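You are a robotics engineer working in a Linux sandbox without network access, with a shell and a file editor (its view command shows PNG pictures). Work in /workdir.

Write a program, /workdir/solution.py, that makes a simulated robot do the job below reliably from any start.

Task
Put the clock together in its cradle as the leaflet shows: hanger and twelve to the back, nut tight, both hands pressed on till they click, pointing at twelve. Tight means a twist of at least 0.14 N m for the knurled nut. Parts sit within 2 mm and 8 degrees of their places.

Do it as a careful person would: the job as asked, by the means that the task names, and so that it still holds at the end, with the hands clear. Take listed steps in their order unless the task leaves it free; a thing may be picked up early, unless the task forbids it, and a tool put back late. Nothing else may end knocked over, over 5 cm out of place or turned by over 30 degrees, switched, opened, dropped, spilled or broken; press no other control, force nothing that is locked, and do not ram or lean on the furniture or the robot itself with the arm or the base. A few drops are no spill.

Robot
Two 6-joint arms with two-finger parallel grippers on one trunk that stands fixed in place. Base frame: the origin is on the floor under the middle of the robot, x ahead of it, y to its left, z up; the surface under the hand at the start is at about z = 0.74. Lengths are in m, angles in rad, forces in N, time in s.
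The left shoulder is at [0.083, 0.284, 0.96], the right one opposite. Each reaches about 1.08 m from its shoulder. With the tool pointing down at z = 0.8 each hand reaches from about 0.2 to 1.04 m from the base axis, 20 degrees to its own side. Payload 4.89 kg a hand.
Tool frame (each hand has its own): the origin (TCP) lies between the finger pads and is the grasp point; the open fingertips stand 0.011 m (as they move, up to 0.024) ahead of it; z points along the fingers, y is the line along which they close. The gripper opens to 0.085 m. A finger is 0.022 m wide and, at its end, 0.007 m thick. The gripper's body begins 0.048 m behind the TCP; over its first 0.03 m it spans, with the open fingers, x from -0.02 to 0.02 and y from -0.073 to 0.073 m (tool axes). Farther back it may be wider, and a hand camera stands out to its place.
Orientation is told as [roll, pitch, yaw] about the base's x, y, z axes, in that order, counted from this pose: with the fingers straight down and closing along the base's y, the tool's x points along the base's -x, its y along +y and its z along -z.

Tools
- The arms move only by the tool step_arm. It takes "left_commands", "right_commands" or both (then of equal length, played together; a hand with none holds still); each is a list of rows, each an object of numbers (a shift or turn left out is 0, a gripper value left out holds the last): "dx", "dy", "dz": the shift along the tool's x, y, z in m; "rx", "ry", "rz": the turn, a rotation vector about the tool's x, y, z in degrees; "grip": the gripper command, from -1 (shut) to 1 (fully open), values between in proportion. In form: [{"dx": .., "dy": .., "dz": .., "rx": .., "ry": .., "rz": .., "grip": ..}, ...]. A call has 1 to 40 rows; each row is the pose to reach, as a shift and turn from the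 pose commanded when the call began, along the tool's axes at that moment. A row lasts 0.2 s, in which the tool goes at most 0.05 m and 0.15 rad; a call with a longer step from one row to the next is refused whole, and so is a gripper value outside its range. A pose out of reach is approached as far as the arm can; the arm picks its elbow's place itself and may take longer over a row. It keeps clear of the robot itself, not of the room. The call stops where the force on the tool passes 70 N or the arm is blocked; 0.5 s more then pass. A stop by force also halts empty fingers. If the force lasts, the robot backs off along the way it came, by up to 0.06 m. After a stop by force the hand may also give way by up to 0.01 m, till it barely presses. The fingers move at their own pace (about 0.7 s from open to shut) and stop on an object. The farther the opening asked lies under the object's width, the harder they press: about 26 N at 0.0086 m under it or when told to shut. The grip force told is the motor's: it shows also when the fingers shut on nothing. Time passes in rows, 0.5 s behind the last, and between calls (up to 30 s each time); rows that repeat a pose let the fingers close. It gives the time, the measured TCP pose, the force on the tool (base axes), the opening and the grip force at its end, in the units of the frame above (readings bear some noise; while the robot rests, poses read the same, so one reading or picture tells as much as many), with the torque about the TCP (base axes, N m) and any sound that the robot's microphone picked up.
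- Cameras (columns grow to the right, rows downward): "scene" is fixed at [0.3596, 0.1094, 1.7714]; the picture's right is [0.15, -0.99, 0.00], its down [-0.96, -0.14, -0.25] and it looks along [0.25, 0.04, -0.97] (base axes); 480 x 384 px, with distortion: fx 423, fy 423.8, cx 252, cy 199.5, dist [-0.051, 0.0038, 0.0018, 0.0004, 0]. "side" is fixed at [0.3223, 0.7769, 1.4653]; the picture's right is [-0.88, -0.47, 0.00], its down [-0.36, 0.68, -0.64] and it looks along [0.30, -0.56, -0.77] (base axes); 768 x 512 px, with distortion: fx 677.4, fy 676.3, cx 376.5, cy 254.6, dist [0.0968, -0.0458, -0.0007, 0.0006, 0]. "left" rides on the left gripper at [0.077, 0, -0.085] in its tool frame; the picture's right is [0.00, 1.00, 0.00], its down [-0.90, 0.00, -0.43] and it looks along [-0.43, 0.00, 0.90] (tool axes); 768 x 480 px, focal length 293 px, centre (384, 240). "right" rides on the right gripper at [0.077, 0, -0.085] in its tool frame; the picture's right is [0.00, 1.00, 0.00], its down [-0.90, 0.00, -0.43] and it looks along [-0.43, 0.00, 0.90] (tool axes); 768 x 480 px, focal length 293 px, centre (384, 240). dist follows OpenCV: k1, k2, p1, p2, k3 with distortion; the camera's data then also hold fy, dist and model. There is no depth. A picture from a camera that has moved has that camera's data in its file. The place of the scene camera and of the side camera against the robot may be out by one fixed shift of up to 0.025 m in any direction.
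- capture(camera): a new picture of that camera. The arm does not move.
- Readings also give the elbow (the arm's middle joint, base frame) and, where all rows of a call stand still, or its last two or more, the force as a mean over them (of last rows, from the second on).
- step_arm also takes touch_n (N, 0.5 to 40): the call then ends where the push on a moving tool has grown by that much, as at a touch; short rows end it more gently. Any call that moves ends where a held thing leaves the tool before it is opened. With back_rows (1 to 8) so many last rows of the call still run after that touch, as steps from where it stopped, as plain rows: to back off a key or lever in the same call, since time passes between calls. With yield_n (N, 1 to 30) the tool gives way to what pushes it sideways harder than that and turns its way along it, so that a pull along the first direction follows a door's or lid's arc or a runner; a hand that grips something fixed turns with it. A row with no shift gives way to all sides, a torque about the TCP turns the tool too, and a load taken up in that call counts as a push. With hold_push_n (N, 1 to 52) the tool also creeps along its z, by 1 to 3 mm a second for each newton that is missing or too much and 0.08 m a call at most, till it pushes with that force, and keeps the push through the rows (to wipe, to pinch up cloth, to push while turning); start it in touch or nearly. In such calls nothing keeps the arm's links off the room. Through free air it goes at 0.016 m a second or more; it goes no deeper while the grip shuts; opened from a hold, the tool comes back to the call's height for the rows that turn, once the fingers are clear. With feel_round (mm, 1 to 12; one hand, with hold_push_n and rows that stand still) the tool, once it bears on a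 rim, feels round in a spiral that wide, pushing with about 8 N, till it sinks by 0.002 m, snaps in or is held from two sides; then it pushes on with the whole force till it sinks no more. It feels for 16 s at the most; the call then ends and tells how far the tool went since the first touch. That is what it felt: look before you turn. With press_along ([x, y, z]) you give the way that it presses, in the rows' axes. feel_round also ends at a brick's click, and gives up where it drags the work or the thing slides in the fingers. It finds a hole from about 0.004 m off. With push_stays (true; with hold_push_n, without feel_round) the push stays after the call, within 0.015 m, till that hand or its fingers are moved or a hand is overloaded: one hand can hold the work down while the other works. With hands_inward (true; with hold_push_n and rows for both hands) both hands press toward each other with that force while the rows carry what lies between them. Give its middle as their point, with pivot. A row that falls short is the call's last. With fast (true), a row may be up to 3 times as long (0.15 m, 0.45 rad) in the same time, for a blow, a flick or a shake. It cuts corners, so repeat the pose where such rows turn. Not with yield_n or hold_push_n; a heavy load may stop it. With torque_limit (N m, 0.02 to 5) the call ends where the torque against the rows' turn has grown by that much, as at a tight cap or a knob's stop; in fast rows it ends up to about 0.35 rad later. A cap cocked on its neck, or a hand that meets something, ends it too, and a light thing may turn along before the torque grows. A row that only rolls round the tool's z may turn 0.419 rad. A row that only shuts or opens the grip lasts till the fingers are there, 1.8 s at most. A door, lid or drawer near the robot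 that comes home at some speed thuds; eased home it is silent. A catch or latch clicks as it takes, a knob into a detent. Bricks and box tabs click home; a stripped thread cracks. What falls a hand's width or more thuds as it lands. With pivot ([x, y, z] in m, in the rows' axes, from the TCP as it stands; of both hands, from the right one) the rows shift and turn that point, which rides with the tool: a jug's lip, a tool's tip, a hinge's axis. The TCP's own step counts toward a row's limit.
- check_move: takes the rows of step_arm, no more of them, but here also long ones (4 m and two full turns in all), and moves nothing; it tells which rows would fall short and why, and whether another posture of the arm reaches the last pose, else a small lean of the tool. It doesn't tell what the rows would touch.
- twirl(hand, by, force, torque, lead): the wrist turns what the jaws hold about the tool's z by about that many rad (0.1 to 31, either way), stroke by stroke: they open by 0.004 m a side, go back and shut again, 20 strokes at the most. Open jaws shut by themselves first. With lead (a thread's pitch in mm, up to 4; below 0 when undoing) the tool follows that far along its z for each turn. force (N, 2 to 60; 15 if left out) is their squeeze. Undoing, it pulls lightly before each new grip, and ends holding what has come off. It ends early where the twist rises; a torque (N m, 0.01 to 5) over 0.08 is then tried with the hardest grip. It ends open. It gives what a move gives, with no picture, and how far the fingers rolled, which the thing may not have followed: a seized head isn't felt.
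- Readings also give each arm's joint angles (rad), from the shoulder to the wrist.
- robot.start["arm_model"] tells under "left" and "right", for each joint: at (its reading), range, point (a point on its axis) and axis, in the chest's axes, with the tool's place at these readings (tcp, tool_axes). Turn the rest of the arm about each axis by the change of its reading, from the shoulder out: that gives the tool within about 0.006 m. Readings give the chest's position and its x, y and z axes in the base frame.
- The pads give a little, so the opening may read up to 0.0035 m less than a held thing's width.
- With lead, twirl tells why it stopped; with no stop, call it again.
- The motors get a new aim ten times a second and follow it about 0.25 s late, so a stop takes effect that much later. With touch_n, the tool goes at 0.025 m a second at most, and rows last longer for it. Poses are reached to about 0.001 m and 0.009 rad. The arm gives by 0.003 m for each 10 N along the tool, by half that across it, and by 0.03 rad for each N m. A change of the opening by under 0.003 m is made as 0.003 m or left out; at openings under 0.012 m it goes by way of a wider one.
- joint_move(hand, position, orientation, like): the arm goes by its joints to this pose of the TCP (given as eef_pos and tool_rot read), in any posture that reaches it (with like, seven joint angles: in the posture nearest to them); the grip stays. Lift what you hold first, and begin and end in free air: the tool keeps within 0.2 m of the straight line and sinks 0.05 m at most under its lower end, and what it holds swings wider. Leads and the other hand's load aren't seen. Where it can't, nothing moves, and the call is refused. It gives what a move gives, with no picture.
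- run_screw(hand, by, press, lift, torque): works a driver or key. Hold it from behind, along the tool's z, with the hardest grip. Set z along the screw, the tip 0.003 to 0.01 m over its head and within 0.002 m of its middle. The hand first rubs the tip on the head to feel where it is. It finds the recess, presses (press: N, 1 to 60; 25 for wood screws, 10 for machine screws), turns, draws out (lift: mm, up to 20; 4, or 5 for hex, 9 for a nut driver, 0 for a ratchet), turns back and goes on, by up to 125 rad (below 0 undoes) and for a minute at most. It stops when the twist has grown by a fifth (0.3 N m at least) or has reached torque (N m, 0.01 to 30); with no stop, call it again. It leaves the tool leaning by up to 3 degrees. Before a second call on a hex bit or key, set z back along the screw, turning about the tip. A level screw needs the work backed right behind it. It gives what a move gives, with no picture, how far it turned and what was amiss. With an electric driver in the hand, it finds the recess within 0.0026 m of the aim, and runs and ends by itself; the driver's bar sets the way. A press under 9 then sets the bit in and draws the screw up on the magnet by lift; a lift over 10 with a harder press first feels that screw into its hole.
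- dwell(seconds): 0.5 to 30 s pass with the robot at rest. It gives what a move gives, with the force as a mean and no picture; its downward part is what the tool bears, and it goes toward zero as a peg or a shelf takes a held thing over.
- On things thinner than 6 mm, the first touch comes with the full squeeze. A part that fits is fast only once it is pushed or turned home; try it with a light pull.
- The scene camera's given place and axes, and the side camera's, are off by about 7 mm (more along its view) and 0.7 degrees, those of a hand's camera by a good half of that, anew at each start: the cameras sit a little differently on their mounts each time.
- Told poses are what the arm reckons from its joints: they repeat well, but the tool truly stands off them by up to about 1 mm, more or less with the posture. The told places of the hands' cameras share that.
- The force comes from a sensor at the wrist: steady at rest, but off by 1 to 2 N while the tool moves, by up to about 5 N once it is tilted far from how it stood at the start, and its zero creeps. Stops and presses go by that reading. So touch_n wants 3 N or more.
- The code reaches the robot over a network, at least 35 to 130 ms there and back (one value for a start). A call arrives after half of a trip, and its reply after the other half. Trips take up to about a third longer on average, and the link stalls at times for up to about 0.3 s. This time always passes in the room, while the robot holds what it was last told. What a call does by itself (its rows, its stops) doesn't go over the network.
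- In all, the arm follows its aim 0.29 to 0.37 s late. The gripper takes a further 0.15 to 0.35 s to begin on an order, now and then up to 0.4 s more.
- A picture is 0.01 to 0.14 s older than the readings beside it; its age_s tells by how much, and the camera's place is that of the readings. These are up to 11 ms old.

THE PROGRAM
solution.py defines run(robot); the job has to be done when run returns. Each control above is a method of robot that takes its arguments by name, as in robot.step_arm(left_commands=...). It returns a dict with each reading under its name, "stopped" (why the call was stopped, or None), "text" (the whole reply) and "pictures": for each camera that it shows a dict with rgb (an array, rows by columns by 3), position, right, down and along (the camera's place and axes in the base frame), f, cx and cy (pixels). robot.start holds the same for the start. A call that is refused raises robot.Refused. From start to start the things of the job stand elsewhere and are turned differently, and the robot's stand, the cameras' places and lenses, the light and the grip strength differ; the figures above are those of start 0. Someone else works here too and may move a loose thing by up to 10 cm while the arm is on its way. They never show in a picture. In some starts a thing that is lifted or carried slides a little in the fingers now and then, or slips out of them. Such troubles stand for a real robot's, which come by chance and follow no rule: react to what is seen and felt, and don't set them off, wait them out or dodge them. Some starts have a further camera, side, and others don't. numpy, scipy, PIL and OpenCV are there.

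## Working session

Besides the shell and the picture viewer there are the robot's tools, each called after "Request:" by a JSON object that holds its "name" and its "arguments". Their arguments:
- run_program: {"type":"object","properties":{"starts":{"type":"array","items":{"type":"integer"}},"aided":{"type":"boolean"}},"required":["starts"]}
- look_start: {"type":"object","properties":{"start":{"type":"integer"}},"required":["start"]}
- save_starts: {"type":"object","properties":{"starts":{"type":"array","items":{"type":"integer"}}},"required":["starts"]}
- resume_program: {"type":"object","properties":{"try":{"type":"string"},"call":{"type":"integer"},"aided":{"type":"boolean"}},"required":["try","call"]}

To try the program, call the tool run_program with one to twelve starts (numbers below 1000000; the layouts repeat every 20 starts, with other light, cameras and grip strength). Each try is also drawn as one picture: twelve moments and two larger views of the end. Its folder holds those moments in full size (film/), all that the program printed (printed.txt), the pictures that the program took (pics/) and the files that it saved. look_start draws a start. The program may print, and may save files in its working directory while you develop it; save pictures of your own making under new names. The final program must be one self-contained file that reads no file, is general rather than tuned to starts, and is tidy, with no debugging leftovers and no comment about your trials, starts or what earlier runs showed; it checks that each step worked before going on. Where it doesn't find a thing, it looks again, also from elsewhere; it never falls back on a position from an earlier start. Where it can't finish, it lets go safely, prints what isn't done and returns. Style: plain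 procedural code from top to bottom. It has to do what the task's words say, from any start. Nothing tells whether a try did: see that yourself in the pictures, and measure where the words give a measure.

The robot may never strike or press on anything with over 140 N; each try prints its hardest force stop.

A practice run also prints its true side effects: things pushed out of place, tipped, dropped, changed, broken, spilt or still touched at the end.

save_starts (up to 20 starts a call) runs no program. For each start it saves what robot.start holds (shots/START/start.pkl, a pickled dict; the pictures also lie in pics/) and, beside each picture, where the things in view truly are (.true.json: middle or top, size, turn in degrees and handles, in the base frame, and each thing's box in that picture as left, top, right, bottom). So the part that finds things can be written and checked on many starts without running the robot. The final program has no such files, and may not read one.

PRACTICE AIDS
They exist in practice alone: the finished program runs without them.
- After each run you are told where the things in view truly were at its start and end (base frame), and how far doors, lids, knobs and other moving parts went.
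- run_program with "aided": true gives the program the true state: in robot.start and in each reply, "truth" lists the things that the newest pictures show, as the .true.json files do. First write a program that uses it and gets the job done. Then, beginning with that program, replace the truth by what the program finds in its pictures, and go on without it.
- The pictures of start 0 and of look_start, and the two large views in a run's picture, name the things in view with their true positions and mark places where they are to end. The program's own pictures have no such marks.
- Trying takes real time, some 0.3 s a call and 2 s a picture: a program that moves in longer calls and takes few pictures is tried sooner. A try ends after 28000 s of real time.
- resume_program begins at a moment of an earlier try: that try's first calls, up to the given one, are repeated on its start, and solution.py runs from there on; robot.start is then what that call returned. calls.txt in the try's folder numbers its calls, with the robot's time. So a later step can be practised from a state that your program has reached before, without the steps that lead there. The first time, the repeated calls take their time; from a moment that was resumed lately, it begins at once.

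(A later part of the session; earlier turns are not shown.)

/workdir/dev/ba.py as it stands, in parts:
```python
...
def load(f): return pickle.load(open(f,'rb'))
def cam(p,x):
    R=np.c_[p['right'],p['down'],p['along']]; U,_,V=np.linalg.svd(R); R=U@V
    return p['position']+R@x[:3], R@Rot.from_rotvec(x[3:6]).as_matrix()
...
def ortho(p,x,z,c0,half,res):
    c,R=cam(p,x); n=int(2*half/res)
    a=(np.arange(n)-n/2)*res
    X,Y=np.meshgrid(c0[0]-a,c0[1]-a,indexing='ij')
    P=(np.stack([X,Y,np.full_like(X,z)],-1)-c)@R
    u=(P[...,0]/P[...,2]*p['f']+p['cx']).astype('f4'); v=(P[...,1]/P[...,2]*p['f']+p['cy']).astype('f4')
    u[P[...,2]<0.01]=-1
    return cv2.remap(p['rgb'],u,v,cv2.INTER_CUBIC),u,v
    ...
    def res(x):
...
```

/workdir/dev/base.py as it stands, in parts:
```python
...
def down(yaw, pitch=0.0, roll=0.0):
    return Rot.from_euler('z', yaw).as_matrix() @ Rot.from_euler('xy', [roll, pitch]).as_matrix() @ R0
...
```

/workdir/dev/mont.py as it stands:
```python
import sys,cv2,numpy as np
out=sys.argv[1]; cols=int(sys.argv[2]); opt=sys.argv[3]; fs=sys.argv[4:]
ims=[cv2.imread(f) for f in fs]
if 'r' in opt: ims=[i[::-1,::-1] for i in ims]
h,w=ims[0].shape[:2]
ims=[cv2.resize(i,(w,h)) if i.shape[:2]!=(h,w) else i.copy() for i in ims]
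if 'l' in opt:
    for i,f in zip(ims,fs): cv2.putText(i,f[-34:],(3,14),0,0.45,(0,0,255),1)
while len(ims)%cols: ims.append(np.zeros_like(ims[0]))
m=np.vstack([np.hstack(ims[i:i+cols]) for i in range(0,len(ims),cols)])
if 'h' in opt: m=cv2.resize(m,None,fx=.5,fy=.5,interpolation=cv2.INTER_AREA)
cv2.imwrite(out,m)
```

```bash
cd /workdir; cat > dev/dots.py <<'E'
import sys; sys.path.insert(0,'dev')
from ba import *
from scipy import ndimage as ni
D='runs/005_start6/'; C=[0.487,0.212]; a0=np.radians(-77+90)
def dots(p):
    im,u,v=ortho(p,np.zeros(6),0.821,C,0.11,0.0002); im=im.astype('f4')
    y=cv2.GaussianBlur(im[...,0]*.5+im[...,1]*.5-im[...,2]*.6,(0,0),2)
    ker=cv2.GaussianBlur(y,(0,0),9)-cv2.GaussianBlur(y,(0,0),18)
    out={}
    for k in range(1,12):
        a=a0-k*np.pi/6; i,j=int(550-395*np.cos(a)),int(550-395*np.sin(a))
        w=ker[i-45:i+45,j-45:j+45]; di,dj=np.unravel_index(w.argmax(),w.shape); i+=di-45; j+=dj-45
        if w.max()<12 or not(3<v[i,j]<474): continue
        s=y[i-24:i+25,j-24:j+25]; m=s>(s[24,24]+np.median(s))/2; l,_=ni.label(m); m=l==l[24,24]
        if not 480<m.sum()<800: continue
        ci,cj=ni.center_of_mass(m); ci+=i-24; cj+=j-24
        out[k]=(ni.map_coordinates(u,[[ci],[cj]],order=1)[0],ni.map_coordinates(v,[[ci],[cj]],order=1)[0],m.sum())
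    return out
for h in ['left','right']:
    V=[]
    for k in range(19):
        p=load(D+'%s%02d.pkl'%(h,k)); d=dots(p); V.append((p,list(d),np.array(list(d.values()))))
    print([len(v[1]) for v in V], np.median(np.concatenate([v[2][:,2] for v in V])))
    def pts(o,ks): a=o[3]-np.array(ks)*np.pi/6; return np.c_[o[0]+o[4]*np.cos(a),o[1]+o[4]*np.sin(a),np.full(len(a),o[2])]
    def rv(x,v,dl=np.zeros(6)):
        p,ks,uv=v; c,R=cam(p,x[:6]); c=c+dl[:3]; R=Rot.from_rotvec(dl[3:]).as_matrix()@R; q=(pts(x[6:],ks)-c)@R
        return (q[:,:2]/q[:,2:]*p['f']+[384,240]-uv[:,:2]).ravel()
    s=least_squares(lambda x:np.concatenate([rv(x,v) for v in V]),np.r_[np.zeros(6),C,0.821,a0,0.079],loss='cauchy',f_scale=0.5,x_scale=0.001)
    print(h,np.round(s.x*1000,2),'med px',np.median(abs(s.fun)))
    for v in V:
        t=least_squares(lambda d:rv(s.x,v,np.r_[d,0,0,0]),np.zeros(3),loss='cauchy',f_scale=0.3,x_scale=0.001)
        print(np.round(v[0]['q'],2),np.round(t.x*1000,2),np.round(np.std(t.fun),2))
E
python3 dev/dots.py
```

```text
[11, 11, 11, 7, 11, 11, 10, 11, 11, 9, 10, 10, 11, 11, 9, 11, 10, 10, 11] 563.0
left [ 2.8600e+00  4.9000e-01 -2.9700e+00 -6.1400e+00  2.1000e+00 -1.7200e+00
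  4.8602e+02  2.1269e+02  8.2061e+02  2.2987e+02  8.0050e+01] med px 0.13542280829108222
[0.17 0.1  0.   2.11 2.21 1.57 0.17] [0.1  0.18 0.08] 0.05
[0.17 0.1  0.   2.11 2.21 1.57 0.86] [ 0.04  0.13 -0.16] 0.05
[0.17 0.1  0.   2.11 2.21 1.57 1.56] [ 0.04 -0.   -0.2 ] 0.08
[0.17 0.1  0.   2.11 2.21 1.57 2.26] [ 0.11 -0.04 -0.17] 0.08
[ 0.17  0.09  0.    2.12  2.22  1.57 -0.53] [-0.11  0.17  0.2 ] 0.05
[ 0.17  0.1   0.    2.11  2.21  1.57 -1.23] [-0.22 -0.34  0.07] 0.05
[ 0.17  0.1   0.    2.11  2.2   1.57 -1.93] [ 0.03 -0.06 -0.04] 0.08
[ 0.17  0.09  0.    2.11  2.21  1.57 -2.62] [ 0.03  0.01 -0.09] 0.09
[0.15 0.18 0.   2.01 2.19 1.57 0.15] [ 0.06 -0.11 -0.08] 0.24
[0.18 0.01 0.   2.21 2.22 1.57 0.18] [-0.09  0.15  0.03] 0.04
[0.08 0.06 0.   2.15 2.22 1.58 0.08] [ 0.01 -0.27 -0.07] 0.04
[0.25 0.14 0.   2.06 2.2  1.57 0.25] [ 0.13 -0.04  0.05] 0.05
[0.17 0.17 0.   2.16 2.33 1.57 0.16] [-0.1   0.02  0.07] 0.05
[0.17 0.   0.   2.   2.   1.58 0.17] [ 0.06 -0.08  0.08] 0.04
[0.14 0.25 0.   1.87 1.77 1.52 0.14] [-0.25  0.03  0.04] 0.06
[0.2  0.03 0.   2.35 2.72 1.63 0.19] [-0.16  0.02  0.09] 0.09
[0.34 0.19 0.   2.   2.08 1.9  0.35] [ 0.08  0.04 -0.04] 0.06
[-0.02  0.05  0.    2.2   2.24  1.22 -0.02] [0.19 0.04 0.14] 0.06
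[0.17 0.09 0.   2.11 2.21 1.57 0.17] [-0.07  0.07 -0.12] 0.05
[11, 11, 11, 9, 11, 11, 11, 10, 11, 10, 10, 10, 11, 11, 9, 11, 10, 10, 11] 590.0
right [-3.1000e-01 -2.8600e+00  4.8100e+00  7.1600e+00  1.1000e+00 -6.4600e+00
  4.8734e+02  2.1265e+02  8.2159e+02  2.2976e+02  8.0220e+01] med px 0.1335291947747237
[0.8  0.72 0.   1.19 1.91 1.57 0.8 ] [ 0.03 -0.05  0.06] 0.04
[0.8  0.72 0.   1.18 1.91 1.57 0.1 ] [ 0.02 -0.15 -0.28] 0.06
[ 0.8   0.72  0.    1.18  1.91  1.57 -0.6 ] [ 0.13  0.07 -0.05] 0.08
[ 0.8   0.72  0.    1.18  1.91  1.57 -1.3 ] [-0.08 -0.1  -0.08] 0.13
[ 0.8   0.72  0.    1.19  1.91  1.57 -1.99] [-0.04  0.11 -0.02] 0.11
[0.8  0.72 0.   1.19 1.91 1.57 1.5 ] [0.1  0.03 0.16] 0.05
[0.8  0.72 0.   1.18 1.9  1.57 2.19] [ 0.04 -0.02  0.03] 0.07
[0.8  0.72 0.   1.19 1.91 1.57 2.9 ] [-0.07 -0.04 -0.12] 0.09
[0.76 0.78 0.   1.08 1.86 1.57 0.76] [-0.05 -0.22  0.23] 0.18
[0.84 0.67 0.   1.28 1.95 1.57 0.84] [0.08 0.19 0.09] 0.08
[0.84 0.81 0.   1.03 1.84 1.57 0.83] [0.02 0.06 0.15] 0.04
[0.76 0.64 0.   1.32 1.96 1.57 0.76] [-0.02 -0.02 -0.05] 0.05
[0.8  0.76 0.   1.23 1.99 1.57 0.8 ] [ 0.    0.15 -0.18] 0.14
[0.8  0.68 0.   1.08 1.75 1.57 0.8 ] [-0.07  0.19  0.22] 0.04
[0.73 0.85 0.   0.91 1.5  1.34 0.7 ] [ 0.06 -0.16 -0.13] 0.03
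[0.88 0.66 0.   1.39 2.28 1.84 0.85] [-0.03  0.26  0.03] 0.1
[0.72 0.61 0.   1.48 2.33 1.31 0.75] [-0.16 -0.05  0.06] 0.06
[0.87 0.92 0.   0.79 1.44 1.79 0.9 ] [ 0.06 -0.18 -0.17] 0.06
[0.8  0.72 0.   1.18 1.9  1.58 0.8 ] [-0.07  0.03  0.06] 0.05
```

```bash
cd /workdir
cat > dev/crad.py <<'E'
import sys,json; sys.path.insert(0,'dev')
from ba import *
out=[];res={}
for s in range(20):
    d=load(f'shots/{s}/start.pkl'); T={t['name']:t for t in json.load(open(f'shots/{s}/pics/000_scene.true.json'))['things']}
    p=d['pictures']['left']; c0=[0.7,0.05]
    im,u,v=ortho(p,np.zeros(6),0.806,c0,0.25,0.001); im=im.astype('f4')
    wb=np.median(p['rgb'][40:260,150:620].reshape(-1,3)[::7],0); im=im/wb
    wood=np.clip(((im[...,0]-im[...,2])/(im.max(2)+.05)-0.15)/0.2,0,1)
    a=np.arange(-40,41); X,Y=np.meshgrid(a,a); rr=np.hypot(np.maximum(abs(X)-21,0),np.maximum(abs(Y)-21,0))
    clip=(abs(X)>21)&(abs(Y)>21)&(rr>7.5)&(rr<11.5); ins=(abs(X)<31)&(abs(Y)<31)&~((abs(X)>15)&(abs(Y)>15))
    br=np.clip(im.min(2),0,1)*(1-wood)
    sc=cv2.filter2D(wood,-1,ins/ins.sum())+cv2.filter2D(br,-1,clip/clip.sum())
    i,j=np.unravel_index(sc.argmax(),sc.shape); c=np.array([c0[0]-(i-250)*.001,c0[1]-(j-250)*.001]); res[s]=c.tolist()
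    D=np.array(T['poured clock face']['centre'][:2]); M=np.array(T['clock movement']['centre'][:2])
    print(s,c.round(3),round(sc.max(),2),'R-reach %.3f'%np.hypot(*(c-[0.06,-0.42])),'mov %.3f'%np.hypot(*(M-[0.06,-0.42])),'dial d %.3f az %.0f yaw %d'%(np.hypot(*(D-c)),np.degrees(np.arctan2(*(D-c)[::-1])),T['poured clock face']['yaw']+90),'mov-cr',(M-c).round(3),T['clock movement']['yaw']+90, 'leaf',(np.array(T['leaflet']['centre'][:2])-c).round(3) if 'leaflet' in T else '')
    out.append(ortho(p,np.zeros(6),0.806,c,0.11,0.0008)[0][:,:,::-1])
json.dump(res,open('dev/cradles.json','w'))
cv2.imwrite('v/a.png',np.vstack([np.hstack(out[i:i+5]) for i in range(0,20,5)]))
E
python3 dev/crad.py
```

```text
0 [0.684 0.175] 1.97 R-reach 0.862 mov 0.765 dial d 0.240 az 117 yaw 46 mov-cr [-0.133 -0.008] -88.0 leaf [0.221 0.123]
1 [0.633 0.119] 1.99 R-reach 0.787 mov 0.696 dial d 0.172 az 127 yaw 4 mov-cr [-0.03  -0.104] 113.0 leaf [0.214 0.069]
2 [0.636 0.173] 1.94 R-reach 0.827 mov 0.719 dial d 0.290 az 88 yaw 27 mov-cr [-0.105 -0.05 ] 72.0 leaf 
3 [0.736 0.066] 1.79 R-reach 0.833 mov 0.723 dial d 0.217 az 101 yaw -1 mov-cr [-0.039 -0.145] 266.0 leaf 
4 [ 0.683 -0.031] 1.95 R-reach 0.734 mov 0.836 dial d 0.309 az 102 yaw 13 mov-cr [0.078 0.066] 106.0 leaf [ 0.28  -0.004]
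5 [0.684 0.024] 1.5 R-reach 0.766 mov 0.645 dial d 0.253 az 90 yaw 55 mov-cr [-0.041 -0.169] 7.0 leaf 
6 [0.583 0.017] 1.99 R-reach 0.682 mov 0.496 dial d 0.217 az 116 yaw 13 mov-cr [-0.141 -0.121] -82.0 leaf [0.219 0.039]
7 [0.685 0.015] 1.94 R-reach 0.761 mov 0.754 dial d 0.273 az 113 yaw 62 mov-cr [-0.078  0.084] 120.0 leaf 
8 [0.679 0.167] 1.98 R-reach 0.853 mov 0.706 dial d 0.266 az 95 yaw 30 mov-cr [-0.098 -0.111] 120.0 leaf [0.271 0.022]
9 [ 0.641 -0.032] 1.91 R-reach 0.699 mov 0.593 dial d 0.271 az 109 yaw 54 mov-cr [-0.043 -0.139] -60.0 leaf [0.229 0.098]
10 [ 0.687 -0.03 ] 1.93 R-reach 0.738 mov 0.717 dial d 0.227 az 102 yaw 31 mov-cr [ 0.035 -0.115] 225.0 leaf 
11 [0.741 0.171] 1.85 R-reach 0.902 mov 0.886 dial d 0.207 az 112 yaw 1 mov-cr [ 0.06  -0.105] 96.0 leaf 
12 [0.687 0.119] 1.98 R-reach 0.827 mov 0.741 dial d 0.239 az 110 yaw 1 mov-cr [-0.112 -0.006] 121.0 leaf [ 0.231 -0.082]
13 [ 0.677 -0.021] 1.62 R-reach 0.735 mov 0.793 dial d 0.187 az 65 yaw 15 mov-cr [ 0.154 -0.215] 150.0 leaf 
14 [0.783 0.073] 1.95 R-reach 0.875 mov 0.893 dial d 0.223 az 103 yaw -2 mov-cr [ 0.07  -0.082] 32.0 leaf 
15 [0.687 0.114] 1.99 R-reach 0.824 mov 0.818 dial d 0.214 az 112 yaw 49 mov-cr [ 0.056 -0.084] -5.0 leaf [ 0.235 -0.11 ]
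16 [0.688 0.07 ] 1.98 R-reach 0.797 mov 0.916 dial d 0.219 az 113 yaw 15 mov-cr [0.054 0.121] -8.0 leaf [0.233 0.113]
17 [0.736 0.067] 1.98 R-reach 0.833 mov 0.826 dial d 0.231 az 95 yaw 38 mov-cr [-0.11   0.114] -1.0 leaf [0.275 0.072]
18 [0.635 0.168] 1.99 R-reach 0.822 mov 0.632 dial d 0.300 az 111 yaw -8 mov-cr [-0.114 -0.155] 229.0 leaf [0.182 0.047]
19 [0.685 0.167] 1.95 R-reach 0.857 mov 0.819 dial d 0.179 az 105 yaw 51 mov-cr [ 0.025 -0.088] 26.0 leaf 
```

View /workdir/v/a.png

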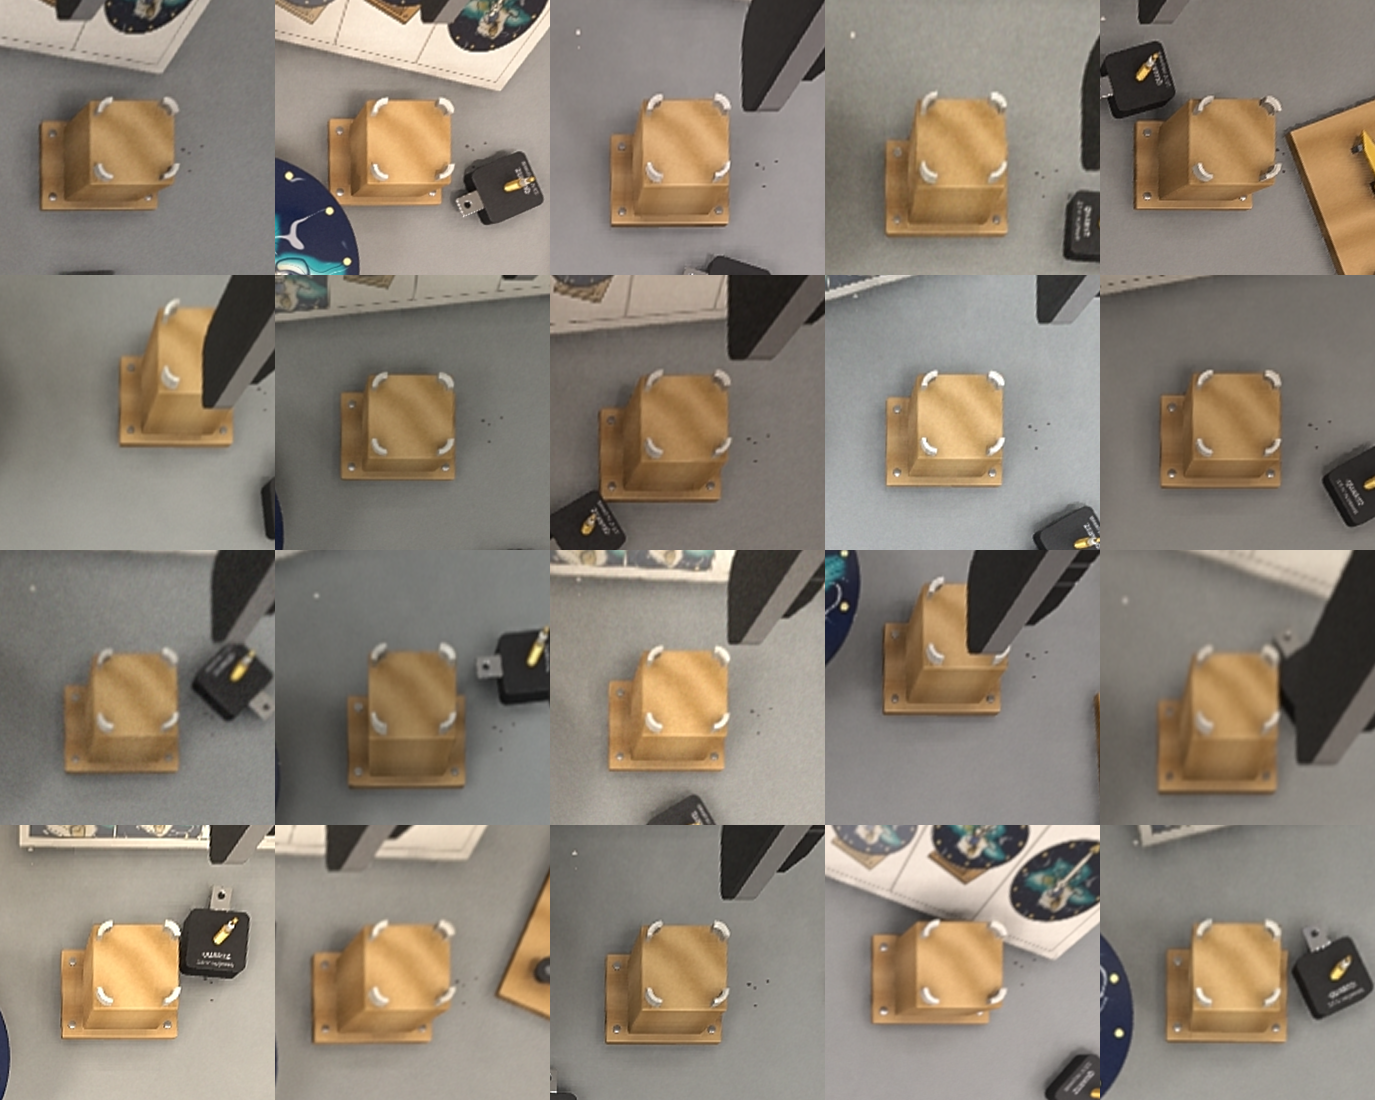

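```bash
cd /workdir; sed -n '1,/^    return out/p' dev/dots.py > dev/dots2.py; cat >> dev/dots2.py <<'E'
for h in ['left','right']:
    V=[]
    for k in range(19):
        p=load(D+'%s%02d.pkl'%(h,k)); d=dots(p); V.append((p,list(d),np.array(list(d.values()))))
    Rm=Rot.from_matrix([v[0]['R'].T@cam(v[0],np.zeros(6))[1] for v in V]); print(h,Rm.mean().as_matrix().round(4).tolist(), (Rm.mean().inv()*Rm).as_rotvec().std(0).round(4)); Rm=Rm.mean().as_matrix()
    t=np.array([(cam(v[0],np.zeros(6))[1]@Rm.T).T@(v[0]['position']-v[0]['tcp']) for v in V]); print(t.mean(0).round(5),t.std(0).round(5)); t=t.mean(0)
    def pts(o,ks): a=o[3]-np.array(ks)*np.pi/6; return np.c_[o[0]+o[4]*np.cos(a),o[1]+o[4]*np.sin(a),np.full(len(a),o[2])]
    for w in [0,0.5,1]:
        def rv(x,v,dl=np.zeros(3)):
            p,ks,uv=v; c,R=cam(p,x[:6]); c=c+dl+w*(p['tcp']+cam(p,np.zeros(6))[1]@Rm.T@t-p['position']); q=(pts(x[6:],ks)-c)@R
            return (q[:,:2]/q[:,2:]*p['f']+[384,240]-uv[:,:2]).ravel()
        s=least_squares(lambda x:np.concatenate([rv(x,v) for v in V]),np.r_[np.zeros(6),C,0.821,a0,0.079],loss='cauchy',f_scale=0.5,x_scale=0.001)
        e=np.array([least_squares(lambda d:rv(s.x,v,d),np.zeros(3),loss='cauchy',f_scale=0.3,x_scale=0.001).x for v in V])
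        print(w,(e.std(0)*1000).round(3))
E
python3 dev/dots2.py; python3 -c "
import pickle,numpy as np
for s in range(0,20,3):
    d=pickle.load(open(f'shots/{s}/start.pkl','rb'))
    for h in ['left','right']:
        p=d['pictures'][h]; print(s,h,(p['position']-d[h+'_eef_pos']).round(4),p['right'],p['along'],d[h+'_tool_rot'])
"
```

```text
left [[-0.0012, -0.9029, -0.4298], [1.0, -0.0015, 0.0003], [-0.0009, -0.4298, 0.9029]] [0.0009 0.0009 0.0008]
[ 0.07732  0.00031 -0.08387] [0.0006  0.00062 0.00016]
0 [0.119 0.131 0.109]
0.5 [0.064 0.08  0.085]
1 [0.098 0.105 0.124]
right [[-0.0011, -0.903, -0.4297], [1.0, -0.0014, 0.0004], [-0.0009, -0.4297, 0.903]] [0.0012 0.0011 0.0007]
[ 0.07633  0.00027 -0.08545] [0.00054 0.00046 0.00026]
0 [0.072 0.132 0.136]
0.5 [0.051 0.078 0.074]
1 [0.096 0.084 0.136]
0 left [-0.0775  0.0007  0.0834] [-1.e-03  1.e+00 -3.e-04] [ 4.314e-01  2.000e-04 -9.022e-01] [0.0, -0.002, 0.0]
0 right [-0.0761  0.0005  0.0855] [-0.0014  1.     -0.0013] [ 4.306e-01 -5.000e-04 -9.026e-01] [0.0, 0.0, 0.0]
3 left [-0.077  -0.0004  0.0839] [-4.e-04  1.e+00 -7.e-04] [ 4.316e-01 -5.000e-04 -9.021e-01] [0.0, -0.001, 0.0]
3 right [-0.0779  0.0004  0.0851] [ 2.e-04  1.e+00 -5.e-04] [ 4.308e-01 -6.000e-04 -9.025e-01] [0.0, 0.0, 0.0]
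6 left [-0.0775  0.0003  0.0838] [0.0016 1.     0.001 ] [ 4.300e-01  2.000e-04 -9.028e-01] [0.0, 0.0, 0.0]
6 right [-0.0761  0.0003  0.0852] [ 7.0e-04  1.0e+00 -1.1e-03] [ 0.4306 -0.0013 -0.9026] [-0.002, 0.0, 0.0]
9 left [-0.0766  0.0001  0.0835] [-0.0015  1.      0.0061] [ 0.4358  0.0062 -0.9   ] [0.005, -0.003, 0.002]
9 right [-0.0769 -0.0008  0.0853] [9.0e-04 1.0e+00 1.2e-03] [ 4.329e-01  7.000e-04 -9.014e-01] [0.0, 0.0, 0.0]
12 left [-0.0774 -0.0004  0.0839] [2.e-04 1.e+00 3.e-04] [ 4.318e-01  2.000e-04 -9.020e-01] [0.0, 0.0, 0.0]
12 right [-0.0771  0.0004  0.0855] [2.0e-04 1.0e+00 1.1e-03] [ 4.315e-01  9.000e-04 -9.021e-01] [0.0, 0.0, 0.0]
15 left [-0.0761  0.0006  0.0836] [-1.6e-03  1.0e+00 -6.0e-04] [ 0.4305  0.     -0.9026] [0.0, 0.0, 0.0]
15 right [-0.0769 -0.0008  0.0857] [-1.6e-03  1.0e+00  3.0e-04] [ 4.309e-01  8.000e-04 -9.024e-01] [0.0, -0.002, 0.0]
18 left [-0.0779 -0.0004  0.0836] [ 7.0e-04  1.0e+00 -2.2e-03] [ 0.43   -0.0023 -0.9028] [0.0, 0.0, -0.002]
18 right [-0.0769  0.0009  0.0855] [-0.      1.     -0.0017] [ 0.4311 -0.0015 -0.9022] [0.0, 0.0, 0.0]
```

```bash
cd /workdir; df -h . | tail -1
cat > dev/simcal.py <<'E'
import numpy as np,sys; sys.path.insert(0,'dev')
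from base import *
a=0.4445; RM=np.array([[0,1,0],[-np.cos(a),0,-np.sin(a)],[-np.sin(a),0,np.cos(a)]]).T; TM=np.array([0.077,0,-0.085])
def uv(x,p,R,T):
    c=p+R@(TM+x[:3]); Rc=R@Rot.from_rotvec(x[3:6]).as_matrix()@RM; q=(T-c)@Rc; return q[:2]/q[2]*293.3,q[2]
def ev(views):
    J=[]
    for (sx,sy,sz),yaw,pitch,roll in views:
        R=down(*np.radians([yaw,pitch,roll])); p=-R@np.array([sx,sy,sz])
        f=lambda x:uv(x,p,R,x[6:])[0]; u0,d=uv(np.zeros(6),p,R,np.zeros(3))
        j=np.array([(f(np.eye(9)[k]*1e-6)-u0)/1e-6 for k in range(9)]).T
        J.append(j/np.hypot(0.00011/d*293,0.06))
    print([ (np.round(-down(*np.radians(v[1:]))@np.array(v[0]),3)).tolist() for v in views])
    J=np.vstack(J+[np.diag([1/0.003]*3+[1/0.005]*3+[0]*3)]); C=np.linalg.inv(J.T@J)[:6,:6]
    print((np.sqrt(np.diag(C))*1000).round(2),end=' ')
    for h in [0.02,0.06,0.12]:
        def g(x):
            d=np.array([0,0,h])-TM; d=Rot.from_rotvec(x[3:]).as_matrix()@d; c=TM+x[:3]; return (c+d*(h-c[2])/d[2])[:2]
        G=np.array([(g(np.eye(6)[k]*1e-6)-g(np.zeros(6)))/1e-6 for k in range(6)]).T
        print((np.sqrt(np.diag(G@C@G.T))*1000).round(2),end=' ')
    print()
ev([((0,0,.12),0,0,0),((0,0,.05),90,0,0),((0,0,.05),-90,0,0),((0,0,.05),0,0,0),((0,0,.12),0,25,0),((0,0,.12),0,-25,0)])
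ev([((0,0,.12),0,0,0),((0,0,.04),0,0,0),((0,0,.04),120,0,0),((0,0,.04),-120,0,0),((0.03,0.06,.13),60,0,0),((0.03,-0.06,.13),-60,0,0),((0,0,.09),0,30,0),((0,0,.09),0,-30,0)])
ev([((0,0,.12),0,0,0),((0,0,.04),0,0,0),((0,0,.04),120,0,0),((0,0,.04),-120,0,0),((0.03,0.06,.13),60,0,0),((0.03,-0.06,.13),-60,0,0),((0,0,.07),90,30,0),((0,0,.07),90,-30,0),((0,0,.07),0,30,0),((0,0,.07),0,-30,0)])
E
python3 dev/simcal.py
```

```text
/dev/vda        252G  1.7G   80G   3% /
[[0.0, 0.0, 0.12], [0.0, 0.0, 0.05], [0.0, 0.0, 0.05], [0.0, 0.0, 0.05], [0.051, 0.0, 0.109], [-0.051, 0.0, 0.109]]
[1.38 0.45 1.23 1.47 4.05 4.96] [0.24 0.1 ] [0.14 0.07] [0.13 0.1 ] 
[[0.0, 0.0, 0.12], [0.0, 0.0, 0.04], [0.0, 0.0, 0.04], [0.0, 0.0, 0.04], [0.067, -0.004, 0.13], [0.067, 0.004, 0.13], [0.045, 0.0, 0.078], [-0.045, 0.0, 0.078]]
[0.44 0.23 0.3  1.03 1.85 1.47] [0.16 0.08] [0.11 0.05] [0.11 0.06] 
[[0.0, 0.0, 0.12], [0.0, 0.0, 0.04], [0.0, 0.0, 0.04], [0.0, 0.0, 0.04], [0.067, -0.004, 0.13], [0.067, 0.004, 0.13], [0.0, 0.035, 0.061], [-0.0, -0.035, 0.061], [0.035, 0.0, 0.061], [-0.035, 0.0, 0.061]]
[0.43 0.23 0.27 1.   1.87 1.47] [0.12 0.07] [0.08 0.04] [0.09 0.06] 
```

```bash
cd /workdir; mkdir -p src; cat > src/10_motion.py <<'E'
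import cv2
import numpy as np
from scipy.optimize import least_squares
from scipy.spatial.transform import Rotation

UP = np.array([0.0, 0.0, 1.0])
TOOL_DOWN = np.diag([-1.0, 1.0, -1.0])
FULL_OPENING = 0.085
TIP = 0.0241                    # fingertips ahead of the TCP, jaws half shut or less
CAMERA_PLACE = np.array([0.077, 0.0, -0.085])
CAMERA_AXES = np.array([[0.0, -0.90283, -0.43], [1.0, 0.0, 0.0], [0.0, -0.43, 0.90283]])

now = {}                        # the latest readings
aim = {}                        # per hand: commanded x, y, z, roll, pitch, yaw
mount = {}                      # per hand: the camera's shift and turn off its told mount
balance = {}                    # per hand: colour gains that make the table grey


class Trouble(Exception):
    """A step that could not be done."""


def wrap(angle):
    return (angle + np.pi) % (2 * np.pi) - np.pi


def unit(vector):
    return vector / np.maximum(np.linalg.norm(vector, axis=-1, keepdims=True), 1e-12)


def heading(angle):
    return np.array([np.cos(angle), np.sin(angle), 0.0])


def turn(rpy):
    return Rotation.from_euler('xyz', rpy).as_matrix()


def tool_axes(pose):
    return turn(pose[3:]) @ TOOL_DOWN


def tool_pose(place, yaw=0.0, pitch=0.0, roll=0.0):
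    return np.r_[place, roll, pitch, yaw]


def raised(pose, by):
    return pose + np.r_[0.0, 0.0, by, 0.0, 0.0, 0.0]


def read_pose(hand):
    pose = np.r_[now[hand + '_eef_pos'], now[hand + '_tool_rot']]
    if hand in aim:
        pose[5] = aim[hand][5] + wrap(pose[5] - aim[hand][5])
    return pose


def path(start, goal, step):
    count = max(np.linalg.norm(goal[:3] - start[:3]) / step, np.abs(goal[3:] - start[3:]).sum() / 0.14, 1)
    return list(np.linspace(start, goal, int(np.ceil(count)) + 1)[1:])


def rows_for(hand, poses):
    axes = tool_axes(aim[hand])
    rows = []
    for pose in poses:
        shift = axes.T @ (pose[:3] - aim[hand][:3])
        twist = Rotation.from_matrix(axes.T @ tool_axes(pose)).as_rotvec(degrees=True)
        rows.append(dict(zip(('dx', 'dy', 'dz', 'rx', 'ry', 'rz'), map(float, [*shift, *twist]))))
    return rows


def play(robot, hand, poses, **options):
    """Run the tool through these poses. Gives the reason for a stop, or None."""
    for first in range(0, len(poses), 20):
        part = poses[first:first + 20]
        now.update(robot.step_arm(**{hand + '_commands': rows_for(hand, part)}, **options))
        if now['stopped']:
            aim[hand] = read_pose(hand)
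            return now['stopped']
        aim[hand] = part[-1].copy()
    return None


def move(robot, hand, *goals, step=0.04):
    """Move through free air by way of these poses and come to rest."""
    poses = [aim[hand]]
    for goal in goals:
        poses += path(poses[-1], goal, step)
    stop = play(robot, hand, poses[1:] + [poses[-1]] * 2)
    miss = read_pose(hand) - aim[hand]
    if np.linalg.norm(miss[:3]) > 0.003 or np.abs(miss[3:]).max() > 0.03:
        aim[hand] += miss
        stop = stop or 'fell short'
    else:
        aim[hand] += 0.4 * miss
    return stop


def set_jaws(robot, hand, opening):
    command = float(np.clip(2 * opening / FULL_OPENING - 1, -1, 1))
    now.update(robot.step_arm(**{hand + '_commands': [{'grip': command}]}))


def look(robot, hand):
    picture = robot.capture(camera=hand)['pictures'][hand]
    axes = np.column_stack([picture['right'], picture['down'], picture['along']])
    return {'hand': hand, 'rgb': np.asarray(picture['rgb']), 'f': picture['f'],
            'centre': np.array([picture['cx'], picture['cy']]), 'opening': now[hand + '_width'],
            'place': np.array(now[hand + '_eef_pos']),
            'axes': Rotation.from_matrix(axes @ CAMERA_AXES.T).as_matrix()}
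E
python3 - <<'E'
import json
c=json.load(open('/workdir/dev/cradles.json')); c['5']=[0.735,0.02]; c['13']=[0.735,-0.03]
json.dump({k:[round(x,3) for x in v] for k,v in c.items()},open('/workdir/dev/cradles.json','w'))
E
cat > dev/collect.py <<'E'
import pickle
def thing(r, name):
    for t in r['truth']:
        if t['name'] == name: return t
CAL=[((0,0,.12),0,0,0),((0.03,0.06,.13),60,0,0),((0,0,.045),120,0,0),((0,0,.075),80,28,0),((0,0,.075),80,-28,0),((0,0,.075),0,-28,0),((0,0,.075),0,28,0),((0,0,.045),0,0,0),((0.03,-0.06,.13),-60,0,0),((0,0,.045),-110,0,0)]
def run(robot):
    now.update(robot.start); V={}
    for h in ['left','right']: aim[h]=read_pose(h)
    T={t['name']:t for t in robot.start['truth']}
    key=min(LAY,key=lambda k:np.hypot(*(np.array(LAY[k][0])-T['poured clock face']['centre'][:2])))
    C=np.r_[LAY[key][1],0.804]
    def v(h,name,*poses):
        s=move(robot,h,*poses)
        if s: print(name,s[:80])
        V[name]=look(robot,h)
    def hop(h,name,pose):
        a=aim[h].copy(); a[2]=max(a[2],0.9); b=pose.copy(); b[2]=max(b[2],0.9); v(h,name,a,b,pose)
    for i,(x,y) in enumerate([(0.5,0.42),(0.74,0.42),(0.74,0.12),(0.5,0.12)]):
        v('right','Sr%d'%i,tool_pose([x,y-0.54,1.03])) if i<2 else None
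        v('left','Sl%d'%i,tool_pose([x,y,1.03])) if i<2 else None
    move(robot,'right',tool_pose([0.74,-0.42,1.03])); V['Sr2']=look(robot,'right'); v('left','Sl2',tool_pose([0.74,0.12,1.03]))
    v('right','Sr3',tool_pose([0.5,-0.42,1.03])); v('left','Sl3',tool_pose([0.5,0.12,1.03]))
    def cal(h,P):
        for i,(s,yaw,pitch,roll) in enumerate(CAL):
            p=tool_pose(P,*np.radians([yaw,pitch,roll])); p[:3]-=tool_axes(p)@s
            if i==0: hop(h,'K%s%d'%(h[0],i),p)
            else: v(h,'K%s%d'%(h[0],i),p)
    cal('left',np.array(T['poured clock face']['centre'])+[0,0,0.003])
    M=np.array(T['clock movement']['centre'])-0.011*heading(np.radians(T['clock movement']['yaw']+90)); M[2]=0.756
    def trio(h,tag,P,yaw,low):
        hop(h,tag+'0',tool_pose(P+0.12*UP,yaw+1.0)); v(h,tag+'1',tool_pose(P+0.12*UP,yaw-1.0)); v(h,tag+'2',tool_pose(P+0.12*UP,yaw),tool_pose(P+low*UP,yaw))
    move(robot,'left',raised(aim['left'],0.1),tool_pose([0.4,0.6,1.03]))
    cal('right',np.array(T['rubber washer']['centre']))
    set_jaws(robot,'right',0.04)
    trio('right','mov',M,0,0.075); trio('right','cradle',C,0,0.06)
    trio('right','nut',np.array(T['knurled nut']['centre']),0,0.05)
    trio('right','brass',np.array(T['brass washer']['centre']),0,0.05)
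    for n,d in [('hour',0.0175),('minute',0.0285)]:
        t=T[n+' hand']; a=np.radians(t['yaw']+90); trio('right',n,np.array(t['centre'])-d*heading(a),a,0.05)
    pickle.dump(dict(V=V,T=T,C=C),open('data.pkl','wb'))
E
python3 - <<'E'
import json
c=json.load(open('/workdir/dev/cradles.json')); L={}
for s in range(20):
    T={t['name']:t for t in json.load(open(f'/workdir/shots/{s}/pics/000_scene.true.json'))['things']}
    L[s]=(T['poured clock face']['centre'][:2],c[str(s)])
open('/workdir/solution.py','w').write(open('/workdir/src/10_motion.py').read()+'\nLAY=%r\n'%L+open('/workdir/dev/collect.py').read())
E
```

```text
(no output)
```

Request:
{"name": "run_program", "arguments": {"starts": [0,9], "aided": true}}

```text
start 0: the program ran to its end; ended at 152 s after 95 calls; force stops 0; side effects: none; picture: runs/006_start0/film.png
truly, at the start (base frame, m): clock movement middle [0.551, 0.167, 0.763], turned -178.0 degrees; rubber washer middle [0.535, -0.165, 0.756], turned -67.0 degrees; poured clock face middle [0.574, 0.388, 0.818], turned -44.0 degrees; brass washer middle [0.556, -0.215, 0.756], turned -67.0 degrees; knurled nut middle [0.595, -0.194, 0.752], turned -148.0 degrees; hour hand middle [0.645, -0.146, 0.758], turned -67.0 degrees; minute hand middle [0.678, -0.197, 0.758], turned -67.0 degrees; dial rest middle [0.574, 0.388, 0.777], turned -72.0 degrees; clock parts board middle [0.619, -0.189, 0.747], turned -67.0 degrees; leaflet middle [0.905, 0.298, 0.873], turned -100.0 degrees
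truly, at the end (base frame, m): clock movement middle [0.602, 0.188, 0.763], turned 180.0 degrees; rubber washer middle [0.535, -0.165, 0.756], turned -67.0 degrees; poured clock face middle [0.574, 0.388, 0.818], turned -44.0 degrees; brass washer middle [0.556, -0.215, 0.756], turned -67.0 degrees; knurled nut middle [0.595, -0.194, 0.752], turned -148.0 degrees; hour hand middle [0.645, -0.146, 0.758], turned -67.0 degrees; minute hand middle [0.678, -0.197, 0.758], turned -67.0 degrees; clock parts board middle [0.619, -0.189, 0.747], turned -67.0 degrees; dial rest middle [0.574, 0.388, 0.777], turned -72.0 degrees

start 9: the program ran to its end; ended at 151 s after 95 calls; force stops 0; side effects: none; picture: runs/006_start9/film.png
truly, at the start (base frame, m): clock movement middle [0.598, -0.171, 0.763], turned -150.0 degrees; rubber washer middle [0.517, -0.369, 0.756], turned -72.0 degrees; poured clock face middle [0.555, 0.225, 0.818], turned -36.0 degrees; brass washer middle [0.534, -0.421, 0.756], turned -72.0 degrees; knurled nut middle [0.638, -0.484, 0.748], turned 105.0 degrees; hour hand middle [0.628, -0.359, 0.758], turned -72.0 degrees; minute hand middle [0.657, -0.412, 0.758], turned -72.0 degrees; clock parts board middle [0.598, -0.4, 0.747], turned -72.0 degrees; dial rest middle [0.555, 0.225, 0.777], turned -64.0 degrees; leaflet middle [0.87, 0.066, 0.873], turned -80.0 degrees
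truly, at the end (base frame, m): clock movement middle [0.598, -0.171, 0.763], turned -150.0 degrees; rubber washer middle [0.517, -0.369, 0.756], turned -72.0 degrees; poured clock face middle [0.555, 0.225, 0.818], turned -36.0 degrees; brass washer middle [0.534, -0.421, 0.756], turned -72.0 degrees; knurled nut middle [0.638, -0.484, 0.748], turned 105.0 degrees; hour hand middle [0.628, -0.359, 0.758], turned -72.0 degrees; minute hand middle [0.657, -0.412, 0.758], turned -72.0 degrees; clock parts board middle [0.598, -0.4, 0.747], turned -72.0 degrees
```

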